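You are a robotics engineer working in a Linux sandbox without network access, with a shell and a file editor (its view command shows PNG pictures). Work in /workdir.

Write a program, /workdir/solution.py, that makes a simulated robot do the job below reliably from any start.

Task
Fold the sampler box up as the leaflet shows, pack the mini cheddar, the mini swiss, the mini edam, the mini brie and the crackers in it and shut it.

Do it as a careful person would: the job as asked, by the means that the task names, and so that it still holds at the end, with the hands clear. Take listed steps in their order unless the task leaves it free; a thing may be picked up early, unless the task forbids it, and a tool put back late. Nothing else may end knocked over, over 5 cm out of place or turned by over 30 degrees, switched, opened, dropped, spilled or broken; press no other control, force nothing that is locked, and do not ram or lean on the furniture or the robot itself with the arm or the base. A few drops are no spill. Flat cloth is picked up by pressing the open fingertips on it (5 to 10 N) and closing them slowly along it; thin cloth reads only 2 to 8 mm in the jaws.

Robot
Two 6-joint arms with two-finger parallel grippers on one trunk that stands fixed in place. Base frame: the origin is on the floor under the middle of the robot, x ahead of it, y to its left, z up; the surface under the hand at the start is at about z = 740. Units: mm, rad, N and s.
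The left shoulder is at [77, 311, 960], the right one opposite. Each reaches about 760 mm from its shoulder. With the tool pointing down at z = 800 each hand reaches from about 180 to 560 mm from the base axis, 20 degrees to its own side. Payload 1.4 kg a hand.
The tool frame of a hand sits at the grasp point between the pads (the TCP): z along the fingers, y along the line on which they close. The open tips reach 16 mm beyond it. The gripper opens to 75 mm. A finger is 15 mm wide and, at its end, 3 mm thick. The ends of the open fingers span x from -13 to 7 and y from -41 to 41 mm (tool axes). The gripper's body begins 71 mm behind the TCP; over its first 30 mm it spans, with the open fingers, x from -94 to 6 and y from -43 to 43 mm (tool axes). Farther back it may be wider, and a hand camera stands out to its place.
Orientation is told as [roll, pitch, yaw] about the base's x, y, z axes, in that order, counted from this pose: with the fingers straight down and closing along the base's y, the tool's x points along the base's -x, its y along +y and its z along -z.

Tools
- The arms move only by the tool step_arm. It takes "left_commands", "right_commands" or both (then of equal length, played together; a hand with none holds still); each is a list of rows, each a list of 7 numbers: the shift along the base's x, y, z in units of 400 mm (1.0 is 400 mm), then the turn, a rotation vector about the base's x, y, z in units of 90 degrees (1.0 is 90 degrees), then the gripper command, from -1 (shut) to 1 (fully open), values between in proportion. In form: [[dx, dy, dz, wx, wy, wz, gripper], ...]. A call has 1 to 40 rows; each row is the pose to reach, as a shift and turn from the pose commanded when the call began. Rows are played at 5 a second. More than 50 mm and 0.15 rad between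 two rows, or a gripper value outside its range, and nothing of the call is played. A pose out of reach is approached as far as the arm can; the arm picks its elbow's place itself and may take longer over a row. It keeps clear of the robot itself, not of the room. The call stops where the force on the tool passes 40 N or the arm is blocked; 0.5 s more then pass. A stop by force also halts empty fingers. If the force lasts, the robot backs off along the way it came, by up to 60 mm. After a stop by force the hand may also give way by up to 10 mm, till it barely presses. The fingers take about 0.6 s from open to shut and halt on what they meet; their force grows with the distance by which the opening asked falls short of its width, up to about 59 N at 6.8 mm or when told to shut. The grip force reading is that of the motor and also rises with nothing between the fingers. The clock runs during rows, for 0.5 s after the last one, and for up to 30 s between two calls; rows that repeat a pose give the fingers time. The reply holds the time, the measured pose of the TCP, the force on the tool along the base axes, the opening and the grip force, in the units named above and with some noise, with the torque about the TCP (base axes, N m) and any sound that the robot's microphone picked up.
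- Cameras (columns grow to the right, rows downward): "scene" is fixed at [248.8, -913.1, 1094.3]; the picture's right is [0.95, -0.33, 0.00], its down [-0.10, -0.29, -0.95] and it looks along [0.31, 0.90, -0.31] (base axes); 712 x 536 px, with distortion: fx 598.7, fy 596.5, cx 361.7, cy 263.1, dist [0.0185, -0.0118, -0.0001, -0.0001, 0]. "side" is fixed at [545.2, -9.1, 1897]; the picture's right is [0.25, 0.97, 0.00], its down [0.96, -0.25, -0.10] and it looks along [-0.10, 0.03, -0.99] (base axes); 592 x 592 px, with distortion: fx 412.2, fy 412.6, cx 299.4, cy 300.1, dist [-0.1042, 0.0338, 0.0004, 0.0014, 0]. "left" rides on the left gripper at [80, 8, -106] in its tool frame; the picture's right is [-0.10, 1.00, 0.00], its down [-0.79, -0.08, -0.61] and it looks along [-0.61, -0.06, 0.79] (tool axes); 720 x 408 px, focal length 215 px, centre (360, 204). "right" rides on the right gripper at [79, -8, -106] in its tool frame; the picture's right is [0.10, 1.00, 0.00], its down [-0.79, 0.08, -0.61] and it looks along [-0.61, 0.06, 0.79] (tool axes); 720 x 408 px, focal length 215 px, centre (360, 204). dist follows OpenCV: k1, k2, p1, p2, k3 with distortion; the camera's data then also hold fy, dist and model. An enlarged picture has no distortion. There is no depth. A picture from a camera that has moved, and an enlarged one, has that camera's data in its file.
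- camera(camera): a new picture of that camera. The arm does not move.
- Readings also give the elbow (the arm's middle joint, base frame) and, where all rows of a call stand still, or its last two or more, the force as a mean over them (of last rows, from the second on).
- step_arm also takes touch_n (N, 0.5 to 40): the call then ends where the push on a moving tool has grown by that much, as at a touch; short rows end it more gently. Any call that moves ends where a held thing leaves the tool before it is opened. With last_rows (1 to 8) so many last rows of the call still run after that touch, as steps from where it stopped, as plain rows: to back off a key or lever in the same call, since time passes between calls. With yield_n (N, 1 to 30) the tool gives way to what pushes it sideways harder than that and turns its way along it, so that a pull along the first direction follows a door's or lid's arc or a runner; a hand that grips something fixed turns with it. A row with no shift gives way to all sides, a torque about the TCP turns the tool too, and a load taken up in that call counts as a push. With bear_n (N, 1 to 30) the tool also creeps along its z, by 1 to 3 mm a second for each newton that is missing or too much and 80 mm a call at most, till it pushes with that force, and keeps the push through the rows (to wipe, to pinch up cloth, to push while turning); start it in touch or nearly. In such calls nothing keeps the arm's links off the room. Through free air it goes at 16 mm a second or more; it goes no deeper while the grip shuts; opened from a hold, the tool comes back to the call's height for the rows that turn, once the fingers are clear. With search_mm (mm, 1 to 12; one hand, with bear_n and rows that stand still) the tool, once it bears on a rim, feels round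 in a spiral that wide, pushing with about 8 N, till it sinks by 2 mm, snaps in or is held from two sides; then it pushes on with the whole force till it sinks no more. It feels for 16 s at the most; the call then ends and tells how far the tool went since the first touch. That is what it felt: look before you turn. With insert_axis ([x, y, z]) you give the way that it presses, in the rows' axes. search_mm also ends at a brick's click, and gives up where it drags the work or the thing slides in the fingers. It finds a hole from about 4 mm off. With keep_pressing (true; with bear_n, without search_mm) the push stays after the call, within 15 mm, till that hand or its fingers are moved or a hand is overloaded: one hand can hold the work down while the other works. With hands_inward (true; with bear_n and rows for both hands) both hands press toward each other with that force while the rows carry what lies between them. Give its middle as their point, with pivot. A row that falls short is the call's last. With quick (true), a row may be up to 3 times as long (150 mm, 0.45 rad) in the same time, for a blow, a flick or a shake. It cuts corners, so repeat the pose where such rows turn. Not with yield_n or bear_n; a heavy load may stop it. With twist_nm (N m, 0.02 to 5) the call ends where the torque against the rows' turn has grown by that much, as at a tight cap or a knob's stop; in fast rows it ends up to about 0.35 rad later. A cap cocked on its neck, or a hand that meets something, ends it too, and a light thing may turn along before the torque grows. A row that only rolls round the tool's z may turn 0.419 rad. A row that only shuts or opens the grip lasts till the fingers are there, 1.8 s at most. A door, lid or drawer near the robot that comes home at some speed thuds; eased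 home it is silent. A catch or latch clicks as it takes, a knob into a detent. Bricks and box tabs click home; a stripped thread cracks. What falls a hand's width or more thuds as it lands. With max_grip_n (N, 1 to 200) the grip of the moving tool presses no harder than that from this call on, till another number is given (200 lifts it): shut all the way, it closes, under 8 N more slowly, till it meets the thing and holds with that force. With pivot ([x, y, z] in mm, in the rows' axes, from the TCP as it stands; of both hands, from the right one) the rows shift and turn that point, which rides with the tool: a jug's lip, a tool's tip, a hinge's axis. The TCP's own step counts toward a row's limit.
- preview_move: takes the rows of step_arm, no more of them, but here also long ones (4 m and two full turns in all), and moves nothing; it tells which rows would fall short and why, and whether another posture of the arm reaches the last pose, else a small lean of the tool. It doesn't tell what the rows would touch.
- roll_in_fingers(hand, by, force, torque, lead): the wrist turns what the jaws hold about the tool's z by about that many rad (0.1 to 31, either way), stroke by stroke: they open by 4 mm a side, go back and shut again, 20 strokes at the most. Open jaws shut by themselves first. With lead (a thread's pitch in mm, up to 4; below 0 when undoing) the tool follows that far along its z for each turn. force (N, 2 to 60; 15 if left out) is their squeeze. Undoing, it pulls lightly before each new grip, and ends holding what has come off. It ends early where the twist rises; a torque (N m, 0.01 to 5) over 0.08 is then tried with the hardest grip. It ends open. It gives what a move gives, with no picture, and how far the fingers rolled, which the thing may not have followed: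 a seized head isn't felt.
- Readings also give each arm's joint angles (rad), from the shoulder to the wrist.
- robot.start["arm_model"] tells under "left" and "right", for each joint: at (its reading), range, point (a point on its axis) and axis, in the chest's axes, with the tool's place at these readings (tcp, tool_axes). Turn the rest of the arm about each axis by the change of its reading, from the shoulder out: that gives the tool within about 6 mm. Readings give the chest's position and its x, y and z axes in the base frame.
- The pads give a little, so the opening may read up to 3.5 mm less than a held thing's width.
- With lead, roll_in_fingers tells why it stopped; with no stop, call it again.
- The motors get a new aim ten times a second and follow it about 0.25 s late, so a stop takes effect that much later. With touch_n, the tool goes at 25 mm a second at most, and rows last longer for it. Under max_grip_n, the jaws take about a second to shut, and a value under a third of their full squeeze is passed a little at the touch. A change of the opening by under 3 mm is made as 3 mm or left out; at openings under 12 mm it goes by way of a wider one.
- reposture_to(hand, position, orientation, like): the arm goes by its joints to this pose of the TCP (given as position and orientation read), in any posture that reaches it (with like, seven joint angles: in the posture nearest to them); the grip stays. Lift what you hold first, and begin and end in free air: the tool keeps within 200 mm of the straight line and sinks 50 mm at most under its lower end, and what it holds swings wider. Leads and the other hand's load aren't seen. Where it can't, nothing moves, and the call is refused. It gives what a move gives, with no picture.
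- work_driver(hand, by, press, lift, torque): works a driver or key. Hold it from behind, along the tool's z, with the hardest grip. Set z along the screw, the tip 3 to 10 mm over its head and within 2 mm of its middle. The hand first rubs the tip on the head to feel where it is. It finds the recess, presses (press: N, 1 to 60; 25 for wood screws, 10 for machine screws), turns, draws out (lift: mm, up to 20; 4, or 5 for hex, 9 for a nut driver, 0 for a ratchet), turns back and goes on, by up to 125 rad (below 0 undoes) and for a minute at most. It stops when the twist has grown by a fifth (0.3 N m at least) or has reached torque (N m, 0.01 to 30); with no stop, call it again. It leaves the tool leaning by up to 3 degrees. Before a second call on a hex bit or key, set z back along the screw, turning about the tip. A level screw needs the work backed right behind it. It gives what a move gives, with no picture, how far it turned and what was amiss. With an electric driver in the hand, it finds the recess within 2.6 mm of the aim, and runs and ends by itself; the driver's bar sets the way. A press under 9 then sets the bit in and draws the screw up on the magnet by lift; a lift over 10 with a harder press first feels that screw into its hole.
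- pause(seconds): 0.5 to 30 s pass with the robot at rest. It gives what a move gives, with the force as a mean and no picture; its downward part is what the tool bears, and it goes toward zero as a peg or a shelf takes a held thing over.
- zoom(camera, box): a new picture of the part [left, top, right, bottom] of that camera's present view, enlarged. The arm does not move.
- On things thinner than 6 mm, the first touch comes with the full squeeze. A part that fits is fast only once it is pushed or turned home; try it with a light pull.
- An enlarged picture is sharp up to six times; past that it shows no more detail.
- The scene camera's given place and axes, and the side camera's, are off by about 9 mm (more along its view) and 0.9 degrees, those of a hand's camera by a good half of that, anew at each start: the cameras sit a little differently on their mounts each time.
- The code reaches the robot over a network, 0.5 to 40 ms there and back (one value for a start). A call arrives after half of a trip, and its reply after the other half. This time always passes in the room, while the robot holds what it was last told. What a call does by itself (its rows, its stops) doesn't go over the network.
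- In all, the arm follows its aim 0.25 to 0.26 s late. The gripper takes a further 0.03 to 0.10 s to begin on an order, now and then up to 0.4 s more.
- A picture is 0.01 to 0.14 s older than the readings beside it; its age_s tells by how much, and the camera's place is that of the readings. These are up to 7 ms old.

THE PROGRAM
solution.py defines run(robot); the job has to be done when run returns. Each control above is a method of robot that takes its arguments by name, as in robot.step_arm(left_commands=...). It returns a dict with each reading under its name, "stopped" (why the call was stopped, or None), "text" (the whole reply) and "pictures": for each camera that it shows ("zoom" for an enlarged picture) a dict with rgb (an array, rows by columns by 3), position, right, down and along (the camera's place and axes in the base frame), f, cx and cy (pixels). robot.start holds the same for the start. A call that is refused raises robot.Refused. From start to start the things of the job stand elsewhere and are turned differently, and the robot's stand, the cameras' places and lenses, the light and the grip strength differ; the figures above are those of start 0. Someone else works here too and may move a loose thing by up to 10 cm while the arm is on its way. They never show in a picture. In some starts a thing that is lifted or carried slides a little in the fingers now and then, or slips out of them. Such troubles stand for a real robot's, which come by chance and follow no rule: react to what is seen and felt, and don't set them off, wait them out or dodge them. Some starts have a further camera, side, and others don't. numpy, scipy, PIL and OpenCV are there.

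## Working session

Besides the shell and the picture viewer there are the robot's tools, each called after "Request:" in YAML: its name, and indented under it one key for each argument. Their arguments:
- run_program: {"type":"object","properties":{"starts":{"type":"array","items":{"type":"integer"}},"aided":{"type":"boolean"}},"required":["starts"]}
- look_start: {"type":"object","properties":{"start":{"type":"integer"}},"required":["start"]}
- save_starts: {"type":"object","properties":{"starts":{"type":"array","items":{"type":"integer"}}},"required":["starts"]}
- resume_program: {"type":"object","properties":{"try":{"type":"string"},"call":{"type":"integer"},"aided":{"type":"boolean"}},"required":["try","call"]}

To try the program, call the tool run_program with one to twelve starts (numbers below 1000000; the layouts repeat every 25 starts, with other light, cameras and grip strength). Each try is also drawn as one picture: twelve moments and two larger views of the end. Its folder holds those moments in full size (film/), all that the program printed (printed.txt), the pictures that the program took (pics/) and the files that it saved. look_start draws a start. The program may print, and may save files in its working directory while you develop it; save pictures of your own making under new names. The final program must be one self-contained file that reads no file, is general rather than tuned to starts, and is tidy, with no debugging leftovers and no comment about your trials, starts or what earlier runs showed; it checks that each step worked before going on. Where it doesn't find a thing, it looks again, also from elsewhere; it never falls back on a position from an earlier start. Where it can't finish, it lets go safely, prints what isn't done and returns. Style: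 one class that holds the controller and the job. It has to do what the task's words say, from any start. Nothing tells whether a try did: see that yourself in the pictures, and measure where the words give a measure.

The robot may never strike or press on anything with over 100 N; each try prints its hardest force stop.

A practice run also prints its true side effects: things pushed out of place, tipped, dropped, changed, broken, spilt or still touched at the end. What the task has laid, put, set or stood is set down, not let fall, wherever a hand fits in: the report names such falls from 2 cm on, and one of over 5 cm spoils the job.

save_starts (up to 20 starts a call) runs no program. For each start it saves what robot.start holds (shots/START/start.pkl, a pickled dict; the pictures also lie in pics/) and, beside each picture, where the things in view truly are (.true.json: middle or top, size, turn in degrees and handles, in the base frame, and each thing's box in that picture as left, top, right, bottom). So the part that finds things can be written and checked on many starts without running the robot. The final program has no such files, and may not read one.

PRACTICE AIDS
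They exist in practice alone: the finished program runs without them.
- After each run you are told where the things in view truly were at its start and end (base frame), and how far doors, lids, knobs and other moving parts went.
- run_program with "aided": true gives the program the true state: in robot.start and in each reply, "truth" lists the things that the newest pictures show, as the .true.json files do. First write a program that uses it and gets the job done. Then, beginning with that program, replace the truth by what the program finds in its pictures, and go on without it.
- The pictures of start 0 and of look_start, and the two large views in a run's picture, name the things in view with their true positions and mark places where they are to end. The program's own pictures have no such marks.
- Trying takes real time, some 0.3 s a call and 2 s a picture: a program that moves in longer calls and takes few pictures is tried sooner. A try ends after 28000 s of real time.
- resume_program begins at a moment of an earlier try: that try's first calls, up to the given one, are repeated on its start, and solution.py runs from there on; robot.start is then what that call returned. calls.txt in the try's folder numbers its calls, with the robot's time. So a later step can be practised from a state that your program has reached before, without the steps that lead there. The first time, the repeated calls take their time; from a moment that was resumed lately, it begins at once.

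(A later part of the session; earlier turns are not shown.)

Request:
run_program:
  starts: [430,431,433,434,435,425,426,442,446,428]

```text
start 430: the program ran to its end; ended at 2344 s after 2790 calls; force stops 0; side effects: none; picture: runs/125_start430/film.png
truly, at the start (base frame, mm): sampler box middle [438.0, 59.0, 741.0], turned -171.0 degrees; mini cheddar middle [356.0, 334.0, 751.0], turned 90.0 degrees; sampler box inside top [438.0, 57.0, 743.0], turned -171.0 degrees; mini swiss middle [461.0, -445.0, 751.0], turned 161.0 degrees; mini edam middle [405.0, 482.0, 751.0], turned 4.0 degrees; mini brie middle [542.0, 371.0, 751.0], turned 10.0 degrees; crackers middle [657.0, -446.0, 751.0], turned -143.0 degrees; sampler box right back ear middle [336.0, -86.0, 741.0], turned to 0.0 degrees (shut 90.0, open 0.0); sampler box right side middle [316.0, 40.0, 741.0], turned to 0.0 degrees (shut 90.0, open 0.0); sampler box right lid wing middle [366.0, -211.0, 741.0], turned to 0.0 degrees (shut 90.0, open 0.0); sampler box back wall middle [458.0, -68.0, 741.0], turned to -0.0 degrees (shut 90.0, open 0.0); sampler box right front ear middle [297.0, 166.0, 741.0], turned to -0.0 degrees (shut 90.0, open 0.0); sampler box lid middle [477.0, -190.0, 741.0], turned to 0.0 degrees (shut 90.0, open 0.0); sampler box front wall middle [418.0, 185.0, 741.0], turned to -0.0 degrees (shut 90.0, open 0.0); sampler box wall top middle [414.0, 215.0, 741.0], turned to -0.0 degrees (shut 90.0, open 0.0); sampler box left back ear middle [579.0, -49.0, 741.0], turned to 0.0 degrees (shut 90.0, open 0.0)
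truly, at the end (base frame, mm): sampler box middle [400.0, 27.0, 741.0], turned -179.0 degrees; mini cheddar middle [408.0, 27.0, 754.0], turned -179.0 degrees; sampler box inside top [400.0, 25.0, 743.0], turned -179.0 degrees; mini swiss middle [357.0, 71.0, 754.0], turned -177.0 degrees; mini edam middle [440.0, 72.0, 754.0], turned 2.0 degrees; mini brie middle [444.0, -23.0, 754.0], turned 1.0 degrees; crackers middle [358.0, -24.0, 754.0], turned -178.0 degrees; sampler box wall top middle [398.0, 126.0, 795.0], turned to 80.2 degrees (shut 90.0, open 0.0); sampler box right front ear middle [331.0, 124.0, 768.0], turned to 89.6 degrees (shut 90.0, open 0.0); sampler box front wall middle [398.0, 129.0, 768.0], turned to 89.6 degrees (shut 90.0, open 0.0); sampler box inner wall middle [398.0, 122.0, 770.0], turned to 98.9 degrees (shut 90.0, open 0.0); sampler box lid flap middle [398.0, 119.0, 766.0], turned to 88.6 degrees (shut 90.0, open 0.0); sampler box right back ear middle [334.0, -72.0, 768.0], turned to 89.8 degrees (shut 90.0, open 0.0); sampler box back wall middle [402.0, -74.0, 768.0], turned to 90.3 degrees (shut 90.0, open 0.0); sampler box left back ear middle [469.0, -70.0, 768.0], turned to 89.8 degrees (shut 90.0, open 0.0); sampler box right side middle [303.0, 25.0, 768.0], turned to 89.4 degrees (shut 90.0, open 0.0)
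truly, parts that move: sampler box right back ear turns from 90 (shut) to 0 (open) degrees: 0 at the start, -74.9 to 166.7 on the way, 89.8 at the end; sampler box right side turns from 90 (shut) to 0 (open) degrees: 0 at the start, 0 to 160.1 on the way, 89.4 at the end; sampler box right lid wing turns from 90 (shut) to 0 (open) degrees: 0 at the start, 0 to 172 on the way, 94.7 at the end; sampler box back wall turns from 90 (shut) to 0 (open) degrees: -0 at the start, -0.4 to 90.5 on the way, 90.3 at the end; sampler box right front ear turns from 90 (shut) to 0 (open) degrees: -0 at the start, -74.9 to 171.3 on the way, 89.6 at the end; sampler box lid turns from 90 (shut) to 0 (open) degrees: 0 at the start, -1.5 to 91.7 on the way, 91.7 at the end; sampler box front wall turns from 90 (shut) to 0 (open) degrees: -0 at the start, -0.1 to 90.7 on the way, 89.6 at the end; sampler box wall top turns from 90 (shut) to 0 (open) degrees: -0 at the start, -0 to 101.4 on the way, 80.2 at the end

start 431: the program ran to its end; ended at 1891 s after 2445 calls; force stops 0; side effects: none; picture: runs/125_start431/film.png
truly, at the start (base frame, mm): sampler box middle [442.0, 147.0, 741.0], turned 154.0 degrees; mini cheddar middle [364.0, 462.0, 751.0], turned 111.0 degrees; sampler box inside top [441.0, 145.0, 743.0], turned 154.0 degrees; mini swiss middle [462.0, -409.0, 751.0], turned -56.0 degrees; mini edam middle [636.0, 353.0, 751.0], turned -84.0 degrees; mini brie middle [582.0, 525.0, 751.0], turned 88.0 degrees; crackers middle [637.0, -453.0, 751.0], turned -138.0 degrees; sampler box lid middle [334.0, -80.0, 741.0], turned to 0.0 degrees (shut 90.0, open 0.0); sampler box right lid wing middle [230.0, -34.0, 741.0], turned to 0.0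 degrees (shut 90.0, open 0.0); sampler box back wall middle [387.0, 31.0, 741.0], turned to -0.0 degrees (shut 90.0, open 0.0); sampler box lid flap middle [282.0, -187.0, 741.0], turned to 0.0 degrees (shut 90.0, open 0.0); sampler box left lid wing middle [434.0, -132.0, 741.0], turned to 0.0 degrees (shut 90.0, open 0.0); sampler box right side middle [331.0, 200.0, 741.0], turned to 0.0 degrees (shut 90.0, open 0.0); sampler box right front ear middle [386.0, 315.0, 741.0], turned to -0.0 degrees (shut 90.0, open 0.0); sampler box right back ear middle [276.0, 85.0, 741.0], turned to 0.0 degrees (shut 90.0, open 0.0); sampler box left back ear middle [498.0, -21.0, 741.0], turned to 0.0 degrees (shut 90.0, open 0.0)
truly, at the end (base frame, mm): sampler box middle [404.0, 22.0, 741.0], turned 180.0 degrees; mini cheddar middle [415.0, 23.0, 754.0], turned 178.0 degrees; sampler box inside top [404.0, 20.0, 743.0], turned 180.0 degrees; mini swiss middle [442.0, -27.0, 754.0], turned 0.0 degrees; mini edam middle [362.0, 70.0, 754.0], turned 179.0 degrees; mini brie middle [440.0, 71.0, 754.0], turned -4.0 degrees; crackers middle [360.0, -30.0, 754.0], turned -180.0 degrees; sampler box wall top middle [405.0, 120.0, 795.0], turned to 80.9 degrees (shut 90.0, open 0.0); sampler box right front ear middle [337.0, 121.0, 768.0], turned to 89.6 degrees (shut 90.0, open 0.0); sampler box front wall middle [405.0, 124.0, 768.0], turned to 89.5 degrees (shut 90.0, open 0.0); sampler box inner wall middle [405.0, 117.0, 769.0], turned to 98.2 degrees (shut 90.0, open 0.0); sampler box lid flap middle [405.0, 113.0, 766.0], turned to 88.3 degrees (shut 90.0, open 0.0); sampler box right back ear middle [336.0, -76.0, 768.0], turned to 89.6 degrees (shut 90.0, open 0.0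); sampler box left front ear middle [472.0, 120.0, 768.0], turned to 89.6 degrees (shut 90.0, open 0.0); sampler box back wall middle [403.0, -80.0, 768.0], turned to 90.0 degrees (shut 90.0, open 0.0); sampler box right side middle [307.0, 23.0, 768.0], turned to 89.4 degrees (shut 90.0, open 0.0)
truly, parts that move: sampler box lid turns from 90 (shut) to 0 (open) degrees: 0 at the start, -1.8 to 92 on the way, 92 at the end; sampler box right lid wing turns from 90 (shut) to 0 (open) degrees: 0 at the start, 0 to 172 on the way, 94.5 at the end; sampler box back wall turns from 90 (shut) to 0 (open) degrees: -0 at the start, -0.9 to 90.5 on the way, 90 at the end; sampler box lid flap turns from 90 (shut) to 0 (open) degrees: 0 at the start, 0 to 112.2 on the way, 88.3 at the end; sampler box left lid wing turns from 90 (shut) to 0 (open) degrees: 0 at the start, 0 to 172 on the way, 98.1 at the end; sampler box right side turns from 90 (shut) to 0 (open) degrees: 0 at the start, 0 to 160.4 on the way, 89.4 at the end; sampler box right front ear turns from 90 (shut) to 0 (open) degrees: -0 at the start, -76 to 172 on the way, 89.6 at the end; sampler box right back ear turns from 90 (shut) to 0 (open) degrees: 0 at the start, -75.9 to 172 on the way, 89.6 at the end

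start 433: the program ran to its end; ended at 1639 s after 2195 calls; force stops 0; side effects: none; picture: runs/125_start433/film.png
truly, at the start (base frame, mm): sampler box middle [376.0, 71.0, 741.0], turned 155.0 degrees; mini cheddar middle [320.0, 360.0, 751.0], turned 96.0 degrees; sampler box inside top [375.0, 70.0, 743.0], turned 155.0 degrees; mini swiss middle [484.0, -437.0, 751.0], turned 38.0 degrees; mini edam middle [554.0, 335.0, 751.0], turned -91.0 degrees; mini brie middle [475.0, 460.0, 751.0], turned 157.0 degrees; crackers middle [380.0, -440.0, 751.0], turned -18.0 degrees; sampler box right front ear middle [317.0, 238.0, 741.0], turned to -0.0 degrees (shut 90.0, open 0.0); sampler box front wall middle [429.0, 188.0, 741.0], turned to -0.0 degrees (shut 90.0, open 0.0); sampler box wall top middle [442.0, 215.0, 741.0], turned to -0.0 degrees (shut 90.0, open 0.0); sampler box right side middle [264.0, 123.0, 741.0], turned to 0.0 degrees (shut 90.0, open 0.0); sampler box inner wall middle [454.0, 242.0, 741.0], turned to -0.0 degrees (shut 90.0, open 0.0); sampler box lid flap middle [222.0, -265.0, 741.0], turned to 0.0 degrees (shut 90.0, open 0.0); sampler box left front ear middle [541.0, 136.0, 741.0], turned to -0.0 degrees (shut 90.0, open 0.0); sampler box right back ear middle [211.0, 6.0, 741.0], turned to 0.0 degrees (shut 90.0, open 0.0); sampler box left lid wing middle [373.0, -207.0, 741.0], turned to 0.0 degrees (shut 90.0, open 0.0)
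truly, at the end (base frame, mm): sampler box middle [411.0, 18.0, 741.0], turned 179.0 degrees; mini cheddar middle [422.0, 18.0, 754.0], turned -2.0 degrees; sampler box inside top [411.0, 16.0, 743.0], turned 179.0 degrees; mini swiss middle [448.0, -35.0, 754.0], turned 0.0 degrees; mini edam middle [370.0, 64.0, 754.0], turned 176.0 degrees; mini brie middle [456.0, 65.0, 754.0], turned -2.0 degrees; crackers middle [365.0, -33.0, 754.0], turned 0.0 degrees; sampler box wall top middle [412.0, 117.0, 795.0], turned to 80.6 degrees (shut 90.0, open 0.0); sampler box right front ear middle [345.0, 117.0, 768.0], turned to 89.6 degrees (shut 90.0, open 0.0); sampler box front wall middle [412.0, 120.0, 768.0], turned to 89.5 degrees (shut 90.0, open 0.0); sampler box inner wall middle [412.0, 113.0, 770.0], turned to 98.6 degrees (shut 90.0, open 0.0); sampler box lid flap middle [412.0, 109.0, 766.0], turned to 88.6 degrees (shut 90.0, open 0.0); sampler box right back ear middle [342.0, -79.0, 768.0], turned to 89.8 degrees (shut 90.0, open 0.0); sampler box back wall middle [410.0, -83.0, 768.0], turned to 90.3 degrees (shut 90.0, open 0.0); sampler box right side middle [314.0, 19.0, 768.0], turned to 89.4 degrees (shut 90.0, open 0.0); sampler box right lid wing middle [318.0, 17.0, 770.0], turned to 88.0 degrees (shut 90.0, open 0.0)
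truly, parts that move: sampler box right front ear turns from 90 (shut) to 0 (open) degrees: -0 at the start, -75.8 to 172 on the way, 89.6 at the end; sampler box front wall turns from 90 (shut) to 0 (open) degrees: -0 at the start, -1.1 to 90.5 on the way, 89.5 at the end; sampler box wall top turns from 90 (shut) to 0 (open) degrees: -0 at the start, -0 to 107.1 on the way, 80.6 at the end; sampler box right side turns from 90 (shut) to 0 (open) degrees: 0 at the start, 0 to 160.4 on the way, 89.4 at the end; sampler box inner wall turns from 90 (shut) to 0 (open) degrees: -0 at the start, -0.1 to 110.7 on the way, 98.6 at the end; sampler box lid flap turns from 90 (shut) to 0 (open) degrees: 0 at the start, 0 to 112.6 on the way, 88.6 at the end; sampler box left front ear turns from 90 (shut) to 0 (open) degrees: -0 at the start, -69.1 to 172 on the way, 89.6 at the end; sampler box right back ear turns from 90 (shut) to 0 (open) degrees: 0 at the start, -75.7 to 172 on the way, 89.8 at the end

start 434: the program ran to its end; ended at 1988 s after 2474 calls; force stops 0; side effects: none; picture: runs/125_start434/film.png
truly, at the start (base frame, mm): sampler box middle [490.0, 57.0, 741.0], turned -171.0 degrees; mini cheddar middle [504.0, 468.0, 751.0], turned -63.0 degrees; sampler box inside top [490.0, 56.0, 743.0], turned -171.0 degrees; mini swiss middle [416.0, -429.0, 751.0], turned 102.0 degrees; mini edam middle [402.0, 340.0, 751.0], turned 66.0 degrees; mini brie middle [787.0, 362.0, 751.0], turned 114.0 degrees; crackers middle [608.0, -464.0, 751.0], turned -58.0 degrees; sampler box right front ear middle [349.0, 164.0, 741.0], turned to -0.0 degrees (shut 90.0, open 0.0); sampler box inner wall middle [461.0, 243.0, 741.0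], turned to 0.0 degrees (shut 90.0, open 0.0); sampler box wall top middle [465.0, 214.0, 741.0], turned to -0.0 degrees (shut 90.0, open 0.0); sampler box front wall middle [470.0, 184.0, 741.0], turned to -0.0 degrees (shut 90.0, open 0.0); sampler box right side middle [369.0, 38.0, 741.0], turned to 0.0 degrees (shut 90.0, open 0.0); sampler box lid flap middle [548.0, -308.0, 741.0], turned to 0.0 degrees (shut 90.0, open 0.0); sampler box right lid wing middle [419.0, -212.0, 741.0], turned to 0.0 degrees (shut 90.0, open 0.0); sampler box left front ear middle [592.0, 203.0, 741.0], turned to -0.0 degrees (shut 90.0, open 0.0); sampler box left side middle [612.0, 77.0, 741.0], turned to 0.0 degrees (shut 90.0, open 0.0)
truly, at the end (base frame, mm): sampler box middle [409.0, 19.0, 741.0], turned 179.0 degrees; mini cheddar middle [416.0, 19.0, 754.0], turned -1.0 degrees; sampler box inside top [409.0, 17.0, 743.0], turned 179.0 degrees; mini swiss middle [448.0, 66.0, 754.0], turned 0.0 degrees; mini edam middle [369.0, 66.0, 754.0], turned 179.0 degrees; mini brie middle [454.0, -31.0, 754.0], turned -6.0 degrees; crackers middle [365.0, -31.0, 754.0], turned -1.0 degrees; sampler box right front ear middle [343.0, 118.0, 768.0], turned to 89.6 degrees (shut 90.0, open 0.0); sampler box wall top middle [410.0, 117.0, 795.0], turned to 79.2 degrees (shut 90.0, open 0.0); sampler box front wall middle [411.0, 120.0, 768.0], turned to 89.6 degrees (shut 90.0, open 0.0); sampler box inner wall middle [410.0, 113.0, 770.0], turned to 99.9 degrees (shut 90.0, open 0.0); sampler box right back ear middle [340.0, -79.0, 768.0], turned to 89.6 degrees (shut 90.0, open 0.0); sampler box lid flap middle [410.0, 110.0, 766.0], turned to 88.2 degrees (shut 90.0, open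 0.0); sampler box back wall middle [408.0, -83.0, 768.0], turned to 89.9 degrees (shut 90.0, open 0.0); sampler box left back ear middle [475.0, -81.0, 768.0], turned to 89.6 degrees (shut 90.0, open 0.0); sampler box right side middle [312.0, 20.0, 768.0], turned to 89.6 degrees (shut 90.0, open 0.0)
truly, parts that move: sampler box right front ear turns from 90 (shut) to 0 (open) degrees: -0 at the start, -69.3 to 172 on the way, 89.6 at the end; sampler box inner wall turns from 90 (shut) to 0 (open) degrees: 0 at the start, -0.1 to 110.1 on the way, 99.9 at the end; sampler box wall top turns from 90 (shut) to 0 (open) degrees: -0 at the start, -0.3 to 105 on the way, 79.2 at the end; sampler box front wall turns from 90 (shut) to 0 (open) degrees: -0 at the start, -0.1 to 91.2 on the way, 89.6 at the end; sampler box right side turns from 90 (shut) to 0 (open) degrees: 0 at the start, 0 to 158.3 on the way, 89.6 at the end; sampler box lid flap turns from 90 (shut) to 0 (open) degrees: 0 at the start, 0 to 113.2 on the way, 88.2 at the end; sampler box right lid wing turns from 90 (shut) to 0 (open) degrees: 0 at the start, 0 to 170.7 on the way, 96.2 at the end; sampler box left front ear turns from 90 (shut) to 0 (open) degrees: -0 at the start, -50.1 to 172 on the way, 89.6 at the end

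start 435: the program ran to its end; ended at 2036 s after 2720 calls; force stops 2, the hardest at 40 N; side effects: none; picture: runs/125_start435/film.png
truly, at the start (base frame, mm): sampler box middle [407.0, 151.0, 741.0], turned -179.0 degrees; mini cheddar middle [258.0, 439.0, 751.0], turned -162.0 degrees; sampler box inside top [407.0, 150.0, 743.0], turned -179.0 degrees; mini swiss middle [310.0, -409.0, 751.0], turned 152.0 degrees; mini edam middle [385.0, 451.0, 751.0], turned -35.0 degrees; mini brie middle [502.0, 436.0, 751.0], turned -45.0 degrees; crackers middle [523.0, -398.0, 751.0], turned 86.0 degrees; sampler box lid flap middle [413.0, -218.0, 741.0], turned to 0.0 degrees (shut 90.0, open 0.0); sampler box right front ear middle [281.0, 277.0, 741.0], turned to -0.0 degrees (shut 90.0, open 0.0); sampler box inner wall middle [403.0, 339.0, 741.0], turned to 0.0 degrees (shut 90.0, open 0.0); sampler box wall top middle [404.0, 309.0, 741.0], turned to -0.0 degrees (shut 90.0, open 0.0); sampler box lid middle [411.0, -100.0, 741.0], turned to 0.0 degrees (shut 90.0, open 0.0); sampler box right lid wing middle [298.0, -106.0, 741.0], turned to 0.0 degrees (shut 90.0, open 0.0); sampler box front wall middle [404.0, 279.0, 741.0], turned to -0.0 degrees (shut 90.0, open 0.0); sampler box left lid wing middle [524.0, -102.0, 741.0], turned to 0.0 degrees (shut 90.0, open 0.0)
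truly, at the end (base frame, mm): sampler box middle [397.0, 21.0, 741.0], turned -180.0 degrees; mini cheddar middle [403.0, 23.0, 754.0], turned 180.0 degrees; sampler box inside top [397.0, 20.0, 743.0], turned -180.0 degrees; mini swiss middle [438.0, 71.0, 754.0], turned -1.0 degrees; mini edam middle [358.0, 67.0, 754.0], turned -180.0 degrees; mini brie middle [436.0, -26.0, 754.0], turned 0.0 degrees; crackers middle [354.0, -30.0, 754.0], turned 1.0 degrees; sampler box wall top middle [396.0, 120.0, 795.0], turned to 80.4 degrees (shut 90.0, open 0.0); sampler box right front ear middle [329.0, 119.0, 768.0], turned to 89.6 degrees (shut 90.0, open 0.0); sampler box front wall middle [396.0, 123.0, 768.0], turned to 89.5 degrees (shut 90.0, open 0.0); sampler box inner wall middle [396.0, 116.0, 770.0], turned to 98.7 degrees (shut 90.0, open 0.0); sampler box lid flap middle [396.0, 113.0, 766.0], turned to 88.6 degrees (shut 90.0, open 0.0); sampler box right back ear middle [330.0, -77.0, 768.0], turned to 89.8 degrees (shut 90.0, open 0.0); sampler box back wall middle [398.0, -80.0, 768.0], turned to 90.3 degrees (shut 90.0, open 0.0); sampler box left back ear middle [465.0, -76.0, 768.0], turned to 89.8 degrees (shut 90.0, open 0.0)
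truly, parts that move: sampler box lid flap turns from 90 (shut) to 0 (open) degrees: 0 at the start, 0 to 111.7 on the way, 88.6 at the end; sampler box right front ear turns from 90 (shut) to 0 (open) degrees: -0 at the start, -73.4 to 172 on the way, 89.6 at the end; sampler box inner wall turns from 90 (shut) to 0 (open) degrees: 0 at the start, 0 to 111.4 on the way, 98.7 at the end; sampler box wall top turns from 90 (shut) to 0 (open) degrees: -0 at the start, -0.5 to 97.5 on the way, 80.4 at the end; sampler box lid turns from 90 (shut) to 0 (open) degrees: 0 at the start, -2.5 to 91.7 on the way, 91.7 at the end; sampler box right lid wing turns from 90 (shut) to 0 (open) degrees: 0 at the start, 0 to 172 on the way, 88.1 at the end; sampler box front wall turns from 90 (shut) to 0 (open) degrees: -0 at the start, -0.1 to 90.9 on the way, 89.5 at the end; sampler box left lid wing turns from 90 (shut) to 0 (open) degrees: 0 at the start, 0 to 172 on the way, 95.9 at the end

start 425: the program ran to its end; ended at 1966 s after 2469 calls; force stops 0; side effects: none; picture: runs/125_start425/film.png
truly, at the start (base frame, mm): sampler box middle [439.0, -1.0, 741.0], turned 148.0 degrees; mini cheddar middle [345.0, 285.0, 751.0], turned -123.0 degrees; sampler box inside top [438.0, -2.0, 743.0], turned 148.0 degrees; mini swiss middle [327.0, -412.0, 751.0], turned -27.0 degrees; mini edam middle [714.0, 122.0, 751.0], turned -161.0 degrees; mini brie middle [581.0, 319.0, 751.0], turned -156.0 degrees; crackers middle [579.0, -403.0, 751.0], turned -84.0 degrees; sampler box lid middle [308.0, -215.0, 741.0], turned to 0.0 degrees (shut 90.0, open 0.0); sampler box back wall middle [372.0, -110.0, 741.0], turned to -0.0 degrees (shut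 90.0, open 0.0); sampler box right lid wing middle [209.0, -159.0, 741.0], turned to 0.0 degrees (shut 90.0, open 0.0); sampler box right back ear middle [268.0, -45.0, 741.0], turned to 0.0 degrees (shut 90.0, open 0.0); sampler box left lid wing middle [402.0, -277.0, 741.0], turned to 0.0 degrees (shut 90.0, open 0.0); sampler box left back ear middle [477.0, -174.0, 741.0], turned to 0.0 degrees (shut 90.0, open 0.0); sampler box lid flap middle [246.0, -316.0, 741.0], turned to 0.0 degrees (shut 90.0, open 0.0); sampler box right side middle [334.0, 64.0, 741.0], turned to 0.0 degrees (shut 90.0, open 0.0); sampler box left side middle [544.0, -65.0, 741.0], turned to 0.0 degrees (shut 90.0, open 0.0)
truly, at the end (base frame, mm): sampler box middle [382.0, 18.0, 741.0], turned 180.0 degrees; mini cheddar middle [392.0, 16.0, 754.0], turned 179.0 degrees; sampler box inside top [382.0, 17.0, 743.0], turned 180.0 degrees; mini swiss middle [422.0, 67.0, 754.0], turned -1.0 degrees; mini edam middle [339.0, 68.0, 754.0], turned 180.0 degrees; mini brie middle [419.0, -29.0, 754.0], turned 0.0 degrees; crackers middle [339.0, -32.0, 754.0], turned -180.0 degrees; sampler box wall top middle [382.0, 117.0, 795.0], turned to 81.6 degrees (shut 90.0, open 0.0); sampler box right front ear middle [315.0, 117.0, 768.0], turned to 89.6 degrees (shut 90.0, open 0.0); sampler box front wall middle [382.0, 120.0, 768.0], turned to 89.5 degrees (shut 90.0, open 0.0); sampler box inner wall middle [382.0, 113.0, 769.0], turned to 97.6 degrees (shut 90.0, open 0.0); sampler box lid flap middle [382.0, 110.0, 766.0], turned to 88.2 degrees (shut 90.0, open 0.0); sampler box right back ear middle [315.0, -80.0, 768.0], turned to 89.6 degrees (shut 90.0, open 0.0); sampler box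 back wall middle [382.0, -83.0, 768.0], turned to 89.9 degrees (shut 90.0, open 0.0); sampler box left back ear middle [449.0, -80.0, 768.0], turned to 89.6 degrees (shut 90.0, open 0.0)
truly, parts that move: sampler box lid turns from 90 (shut) to 0 (open) degrees: 0 at the start, -1.8 to 92 on the way, 92 at the end; sampler box back wall turns from 90 (shut) to 0 (open) degrees: -0 at the start, -0.5 to 90.5 on the way, 89.9 at the end; sampler box right lid wing turns from 90 (shut) to 0 (open) degrees: 0 at the start, 0 to 172 on the way, 95.9 at the end; sampler box right back ear turns from 90 (shut) to 0 (open) degrees: 0 at the start, -50.8 to 169.6 on the way, 89.6 at the end; sampler box left lid wing turns from 90 (shut) to 0 (open) degrees: 0 at the start, 0 to 172 on the way, 96.3 at the end; sampler box left back ear turns from 90 (shut) to 0 (open) degrees: 0 at the start, -76.4 to 172 on the way, 89.6 at the end; sampler box lid flap turns from 90 (shut) to 0 (open) degrees: 0 at the start, 0 to 109.8 on the way, 88.2 at the end; sampler box right side turns from 90 (shut) to 0 (open) degrees: 0 at the start, 0 to 152.8 on the way, 89.4 at the end

start 426: the program ran to its end; ended at 809 s after 1092 calls; force stops 0; side effects: mini crackers broken; picture: runs/125_start426/film.png
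truly, at the start (base frame, mm): sampler box middle [494.0, 104.0, 741.0], turned 171.0 degrees; mini cheddar middle [467.0, 422.0, 751.0], turned -42.0 degrees; sampler box inside top [494.0, 103.0, 743.0], turned 171.0 degrees; mini swiss middle [376.0, -403.0, 751.0], turned -103.0 degrees; mini edam middle [568.0, 448.0, 751.0], turned -120.0 degrees; mini brie middle [684.0, 353.0, 751.0], turned -113.0 degrees; crackers middle [493.0, -391.0, 751.0], turned 117.0 degrees; sampler box right front ear middle [392.0, 249.0, 741.0], turned to -0.0 degrees (shut 90.0, open 0.0); sampler box right side middle [372.0, 123.0, 741.0], turned to 0.0 degrees (shut 90.0, open 0.0); sampler box front wall middle [514.0, 231.0, 741.0], turned to -0.0 degrees (shut 90.0, open 0.0); sampler box wall top middle [518.0, 261.0, 741.0], turned to -0.0 degrees (shut 90.0, open 0.0); sampler box inner wall middle [523.0, 290.0, 741.0], turned to 0.0 degrees (shut 90.0, open 0.0); sampler box right back ear middle [352.0, -3.0, 741.0], turned to 0.0 degrees (shut 90.0, open 0.0); sampler box lid flap middle [437.0, -261.0, 741.0], turned to 0.0 degrees (shut 90.0, open 0.0); sampler box back wall middle [474.0, -22.0, 741.0], turned to -0.0 degrees (shut 90.0, open 0.0); sampler box left front ear middle [635.0, 211.0, 741.0], turned to -0.0 degrees (shut 90.0, open 0.0)
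truly, at the end (base frame, mm): sampler box middle [394.0, 27.0, 741.0], turned 169.0 degrees; mini cheddar middle [467.0, 422.0, 751.0], turned -42.0 degrees; sampler box inside top [394.0, 25.0, 743.0], turned 169.0 degrees; mini swiss middle [401.0, -460.0, 751.0], turned -116.0 degrees; mini edam middle [568.0, 448.0, 751.0], turned -120.0 degrees; mini brie middle [684.0, 353.0, 751.0], turned -113.0 degrees; crackers middle [502.0, -391.0, 751.0], turned 118.0 degrees; sampler box lid flap middle [325.0, -337.0, 742.0], turned to 0.0 degrees (shut 90.0, open 0.0); sampler box right front ear middle [307.0, 171.0, 766.0], turned to -23.3 degrees (shut 90.0, open 0.0); sampler box lid middle [347.0, -220.0, 741.0], turned to -0.0 degrees (shut 90.0, open 0.0); sampler box right lid wing middle [235.0, -203.0, 742.0], turned to 0.0 degrees (shut 90.0, open 0.0); sampler box inner wall middle [429.0, 211.0, 742.0], turned to -0.0 degrees (shut 90.0, open 0.0); sampler box wall top middle [424.0, 182.0, 742.0], turned to -0.0 degrees (shut 90.0, open 0.0); sampler box left lid wing middle [457.0, -245.0, 742.0], turned to 0.0 degrees (shut 90.0, open 0.0); sampler box front wall middle [418.0, 153.0, 742.0], turned to 0.0 degrees (shut 90.0, open 0.0); sampler box right back ear middle [260.0, -75.0, 766.0], turned to -23.2 degrees (shut 90.0, open 0.0)
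truly, parts that move: sampler box right front ear turns from 90 (shut) to 0 (open) degrees: -0 at the start, -40.4 to -0 on the way, -23.3 at the end; sampler box right side turns from 90 (shut) to 0 (open) degrees: 0 at the start, 0 to 150.8 on the way, 80.2 at the end; sampler box front wall turns from 90 (shut) to 0 (open) degrees: -0 at the start, -0 to 0.1 on the way, 0 at the end; sampler box wall top turns from 90 (shut) to 0 (open) degrees: -0 at the start, -0 to -0 on the way, -0 at the end; sampler box inner wall turns from 90 (shut) to 0 (open) degrees: 0 at the start, 0 to 0 on the way, -0 at the end; sampler box right back ear turns from 90 (shut) to 0 (open) degrees: 0 at the start, -40.3 to 0 on the way, -23.2 at the end; sampler box lid flap turns from 90 (shut) to 0 (open) degrees: 0 at the start, 0 to 0 on the way, 0 at the end; sampler box back wall turns from 90 (shut) to 0 (open) degrees: -0 at the start, -0 to 0.2 on the way, 0 at the end

start 442: the program ran to its end; ended at 2241 s after 2729 calls; force stops 2, the hardest at 42 N; side effects: none; picture: runs/125_start442/film.png
truly, at the start (base frame, mm): sampler box middle [493.0, -59.0, 741.0], turned 2.0 degrees; mini cheddar middle [388.0, 489.0, 751.0], turned -136.0 degrees; sampler box inside top [493.0, -57.0, 743.0], turned 2.0 degrees; mini swiss middle [461.0, -412.0, 751.0], turned 115.0 degrees; mini edam middle [411.0, 383.0, 751.0], turned 10.0 degrees; mini brie middle [535.0, 397.0, 751.0], turned 25.0 degrees; crackers middle [626.0, -411.0, 751.0], turned 2.0 degrees; sampler box left front ear middle [374.0, -190.0, 741.0], turned to -0.0 degrees (shut 90.0, open 0.0); sampler box left side middle [370.0, -63.0, 741.0], turned to 0.0 degrees (shut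 90.0, open 0.0); sampler box front wall middle [497.0, -187.0, 741.0], turned to -0.0 degrees (shut 90.0, open 0.0); sampler box wall top middle [498.0, -217.0, 741.0], turned to -0.0 degrees (shut 90.0, open 0.0); sampler box inner wall middle [499.0, -247.0, 741.0], turned to 0.0 degrees (shut 90.0, open 0.0); sampler box left lid wing middle [372.0, 192.0, 741.0], turned to 0.0 degrees (shut 90.0, open 0.0); sampler box left back ear middle [366.0, 65.0, 741.0], turned to 0.0 degrees (shut 90.0, open 0.0); sampler box lid middle [485.0, 192.0, 741.0], turned to 0.0 degrees (shut 90.0, open 0.0); sampler box back wall middle [489.0, 69.0, 741.0], turned to -0.0 degrees (shut 90.0, open 0.0)
truly, at the end (base frame, mm): sampler box middle [400.0, -27.0, 741.0], turned -1.0 degrees; mini cheddar middle [409.0, -24.0, 754.0], turned 179.0 degrees; sampler box inside top [400.0, -25.0, 743.0], turned -1.0 degrees; mini swiss middle [439.0, 23.0, 754.0], turned 1.0 degrees; mini edam middle [358.0, -72.0, 754.0], turned 176.0 degrees; mini brie middle [440.0, -74.0, 754.0], turned -2.0 degrees; crackers middle [359.0, 22.0, 754.0], turned 0.0 degrees; sampler box wall top middle [399.0, -126.0, 795.0], turned to 80.4 degrees (shut 90.0, open 0.0); sampler box left front ear middle [331.0, -125.0, 768.0], turned to 89.6 degrees (shut 90.0, open 0.0); sampler box front wall middle [399.0, -129.0, 768.0], turned to 89.5 degrees (shut 90.0, open 0.0); sampler box inner wall middle [399.0, -122.0, 770.0], turned to 98.7 degrees (shut 90.0, open 0.0); sampler box lid flap middle [399.0, -117.0, 766.0], turned to 85.7 degrees (shut 90.0, open 0.0); sampler box left back ear middle [334.0, 72.0, 768.0], turned to 89.5 degrees (shut 90.0, open 0.0); sampler box back wall middle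 [401.0, 76.0, 768.0], turned to 87.8 degrees (shut 90.0, open 0.0); sampler box right back ear middle [468.0, 71.0, 768.0], turned to 89.5 degrees (shut 90.0, open 0.0); sampler box left side middle [303.0, -26.0, 768.0], turned to 89.8 degrees (shut 90.0, open 0.0)
truly, parts that move: sampler box left front ear turns from 90 (shut) to 0 (open) degrees: -0 at the start, -63.3 to 172 on the way, 89.6 at the end; sampler box left side turns from 90 (shut) to 0 (open) degrees: 0 at the start, 0 to 156.8 on the way, 89.8 at the end; sampler box front wall turns from 90 (shut) to 0 (open) degrees: -0 at the start, -0.1 to 91.1 on the way, 89.5 at the end; sampler box wall top turns from 90 (shut) to 0 (open) degrees: -0 at the start, -0.1 to 97.4 on the way, 80.4 at the end; sampler box inner wall turns from 90 (shut) to 0 (open) degrees: 0 at the start, -0.2 to 109.5 on the way, 98.7 at the end; sampler box left lid wing turns from 90 (shut) to 0 (open) degrees: 0 at the start, 0 to 172 on the way, 97.9 at the end; sampler box left back ear turns from 90 (shut) to 0 (open) degrees: 0 at the start, -63.3 to 172 on the way, 89.5 at the end; sampler box lid turns from 90 (shut) to 0 (open) degrees: 0 at the start, -1.7 to 94.2 on the way, 94.2 at the end

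start 446: the program ran to its end; ended at 2046 s after 2603 calls; force stops 0; side effects: none; picture: runs/125_start446/film.png
truly, at the start (base frame, mm): sampler box middle [453.0, 47.0, 741.0], turned -167.0 degrees; mini cheddar middle [384.0, 391.0, 751.0], turned 61.0 degrees; sampler box inside top [454.0, 45.0, 743.0], turned -167.0 degrees; mini swiss middle [405.0, -410.0, 751.0], turned 57.0 degrees; mini edam middle [603.0, 318.0, 751.0], turned -105.0 degrees; mini brie middle [693.0, 305.0, 751.0], turned 84.0 degrees; crackers middle [700.0, -395.0, 751.0], turned -177.0 degrees; sampler box right lid wing middle [402.0, -227.0, 741.0], turned to 0.0 degrees (shut 90.0, open 0.0); sampler box inner wall middle [410.0, 229.0, 741.0], turned to 0.0 degrees (shut 90.0, open 0.0); sampler box lid flap middle [538.0, -313.0, 741.0], turned to 0.0 degrees (shut 90.0, open 0.0); sampler box wall top middle [417.0, 200.0, 741.0], turned to -0.0 degrees (shut 90.0, open 0.0); sampler box right front ear middle [304.0, 142.0, 741.0], turned to -0.0 degrees (shut 90.0, open 0.0); sampler box front wall middle [424.0, 171.0, 741.0], turned to -0.0 degrees (shut 90.0, open 0.0); sampler box lid middle [511.0, -198.0, 741.0], turned to 0.0 degrees (shut 90.0, open 0.0); sampler box right back ear middle [363.0, -106.0, 741.0], turned to 0.0 degrees (shut 90.0, open 0.0)
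truly, at the end (base frame, mm): sampler box middle [404.0, 23.0, 741.0], turned 180.0 degrees; mini cheddar middle [416.0, 24.0, 754.0], turned 0.0 degrees; sampler box inside top [404.0, 21.0, 743.0], turned 180.0 degrees; mini swiss middle [441.0, -29.0, 754.0], turned 1.0 degrees; mini edam middle [363.0, 68.0, 754.0], turned 176.0 degrees; mini brie middle [445.0, 70.0, 754.0], turned -1.0 degrees; crackers middle [362.0, -28.0, 754.0], turned -180.0 degrees; sampler box wall top middle [405.0, 121.0, 795.0], turned to 79.5 degrees (shut 90.0, open 0.0); sampler box right front ear middle [337.0, 122.0, 768.0], turned to 89.6 degrees (shut 90.0, open 0.0); sampler box front wall middle [405.0, 125.0, 768.0], turned to 89.6 degrees (shut 90.0, open 0.0); sampler box inner wall middle [405.0, 118.0, 770.0], turned to 99.6 degrees (shut 90.0, open 0.0); sampler box lid flap middle [405.0, 114.0, 766.0], turned to 87.1 degrees (shut 90.0, open 0.0); sampler box right back ear middle [336.0, -75.0, 768.0], turned to 89.6 degrees (shut 90.0, open 0.0); sampler box back wall middle [404.0, -79.0, 768.0], turned to 89.0 degrees (shut 90.0, open 0.0); sampler box left back ear middle [471.0, -76.0, 768.0], turned to 89.5 degrees (shut 90.0, open 0.0); sampler box right side middle [308.0, 23.0, 768.0], turned to 89.9 degrees (shut 90.0, open 0.0)
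truly, parts that move: sampler box right lid wing turns from 90 (shut) to 0 (open) degrees: 0 at the start, 0 to 172 on the way, 96.2 at the end; sampler box inner wall turns from 90 (shut) to 0 (open) degrees: 0 at the start, 0 to 110.6 on the way, 99.6 at the end; sampler box lid flap turns from 90 (shut) to 0 (open) degrees: 0 at the start, 0 to 110.7 on the way, 87.1 at the end; sampler box wall top turns from 90 (shut) to 0 (open) degrees: -0 at the start, -0 to 95.1 on the way, 79.5 at the end; sampler box right front ear turns from 90 (shut) to 0 (open) degrees: -0 at the start, -74.5 to 172 on the way, 89.6 at the end; sampler box front wall turns from 90 (shut) to 0 (open) degrees: -0 at the start, -0.7 to 91.1 on the way, 89.6 at the end; sampler box lid turns from 90 (shut) to 0 (open) degrees: 0 at the start, -1.4 to 92.9 on the way, 92.9 at the end; sampler box right back ear turns from 90 (shut) to 0 (open) degrees: 0 at the start, -74.4 to 171 on the way, 89.6 at the end

start 428: the program ran to its end; ended at 2130 s after 2914 calls; force stops 0; side effects: mini crackers broken; picture: runs/125_start428/film.png
truly, at the start (base frame, mm): sampler box middle [441.0, -62.0, 741.0], turned -166.0 degrees; mini cheddar middle [425.0, 234.0, 751.0], turned -41.0 degrees; sampler box inside top [441.0, -63.0, 743.0], turned -166.0 degrees; mini swiss middle [297.0, -288.0, 751.0], turned -74.0 degrees; mini edam middle [635.0, 233.0, 751.0], turned -65.0 degrees; mini brie middle [505.0, 339.0, 751.0], turned -116.0 degrees; crackers middle [574.0, -518.0, 751.0], turned -179.0 degrees; sampler box right side middle [322.0, -92.0, 741.0], turned to 0.0 degrees (shut 90.0, open 0.0); sampler box right back ear middle [353.0, -216.0, 741.0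], turned to 0.0 degrees (shut 90.0, open 0.0); sampler box right front ear middle [290.0, 32.0, 741.0], turned to -0.0 degrees (shut 90.0, open 0.0); sampler box inner wall middle [395.0, 120.0, 741.0], turned to 0.0 degrees (shut 90.0, open 0.0); sampler box wall top middle [402.0, 92.0, 741.0], turned to -0.0 degrees (shut 90.0, open 0.0); sampler box back wall middle [473.0, -186.0, 741.0], turned to -0.0 degrees (shut 90.0, open 0.0); sampler box front wall middle [409.0, 63.0, 741.0], turned to -0.0 degrees (shut 90.0, open 0.0); sampler box right lid wing middle [395.0, -336.0, 741.0], turned to 0.0 degrees (shut 90.0, open 0.0); sampler box lid middle [503.0, -305.0, 741.0], turned to 0.0 degrees (shut 90.0, open 0.0)
truly, at the end (base frame, mm): sampler box middle [402.0, 22.0, 741.0], turned -180.0 degrees; mini cheddar middle [409.0, 420.0, 751.0], turned -72.0 degrees; sampler box inside top [402.0, 21.0, 743.0], turned -180.0 degrees; mini swiss middle [314.0, -459.0, 751.0], turned 60.0 degrees; mini edam middle [635.0, 233.0, 751.0], turned -65.0 degrees; mini brie middle [534.0, 456.0, 751.0], turned 109.0 degrees; crackers middle [579.0, -490.0, 751.0], turned 178.0 degrees; sampler box lid flap middle [404.0, -298.0, 881.0], turned to 56.0 degrees (shut 90.0, open 0.0); sampler box right lid wing middle [310.0, -204.0, 834.0], turned to 86.7 degrees (shut 90.0, open 0.0); sampler box lid middle [404.0, -210.0, 813.0], turned to -1.5 degrees (shut 90.0, open 0.0); sampler box left lid wing middle [494.0, -203.0, 834.0], turned to 95.4 degrees (shut 90.0, open 0.0); sampler box wall top middle [402.0, 121.0, 795.0], turned to 81.0 degrees (shut 90.0, open 0.0); sampler box front wall middle [402.0, 124.0, 768.0], turned to 89.5 degrees (shut 90.0,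 open 0.0); sampler box inner wall middle [402.0, 117.0, 769.0], turned to 98.1 degrees (shut 90.0, open 0.0); sampler box right back ear middle [335.0, -79.0, 769.0], turned to 84.7 degrees (shut 90.0, open 0.0); sampler box back wall middle [403.0, -102.0, 755.0], turned to 29.7 degrees (shut 90.0, open 0.0)
truly, parts that move: sampler box right side turns from 90 (shut) to 0 (open) degrees: 0 at the start, 0 to 154.8 on the way, 89 at the end; sampler box right back ear turns from 90 (shut) to 0 (open) degrees: 0 at the start, -58.2 to 168.4 on the way, 84.7 at the end; sampler box right front ear turns from 90 (shut) to 0 (open) degrees: -0 at the start, -58.2 to 172 on the way, 89.6 at the end; sampler box inner wall turns from 90 (shut) to 0 (open) degrees: 0 at the start, -0.2 to 109.8 on the way, 98.1 at the end; sampler box wall top turns from 90 (shut) to 0 (open) degrees: -0 at the start, -0.4 to 104.8 on the way, 81 at the end; sampler box back wall turns from 90 (shut) to 0 (open) degrees: -0 at the start, -0.6 to 53.3 on the way, 29.7 at the end; sampler box front wall turns from 90 (shut) to 0 (open) degrees: -0 at the start, -0.1 to 90.5 on the way, 89.5 at the end; sampler box right lid wing turns from 90 (shut) to 0 (open) degrees: 0 at the start, 0 to 172 on the way, 86.7 at the end
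```

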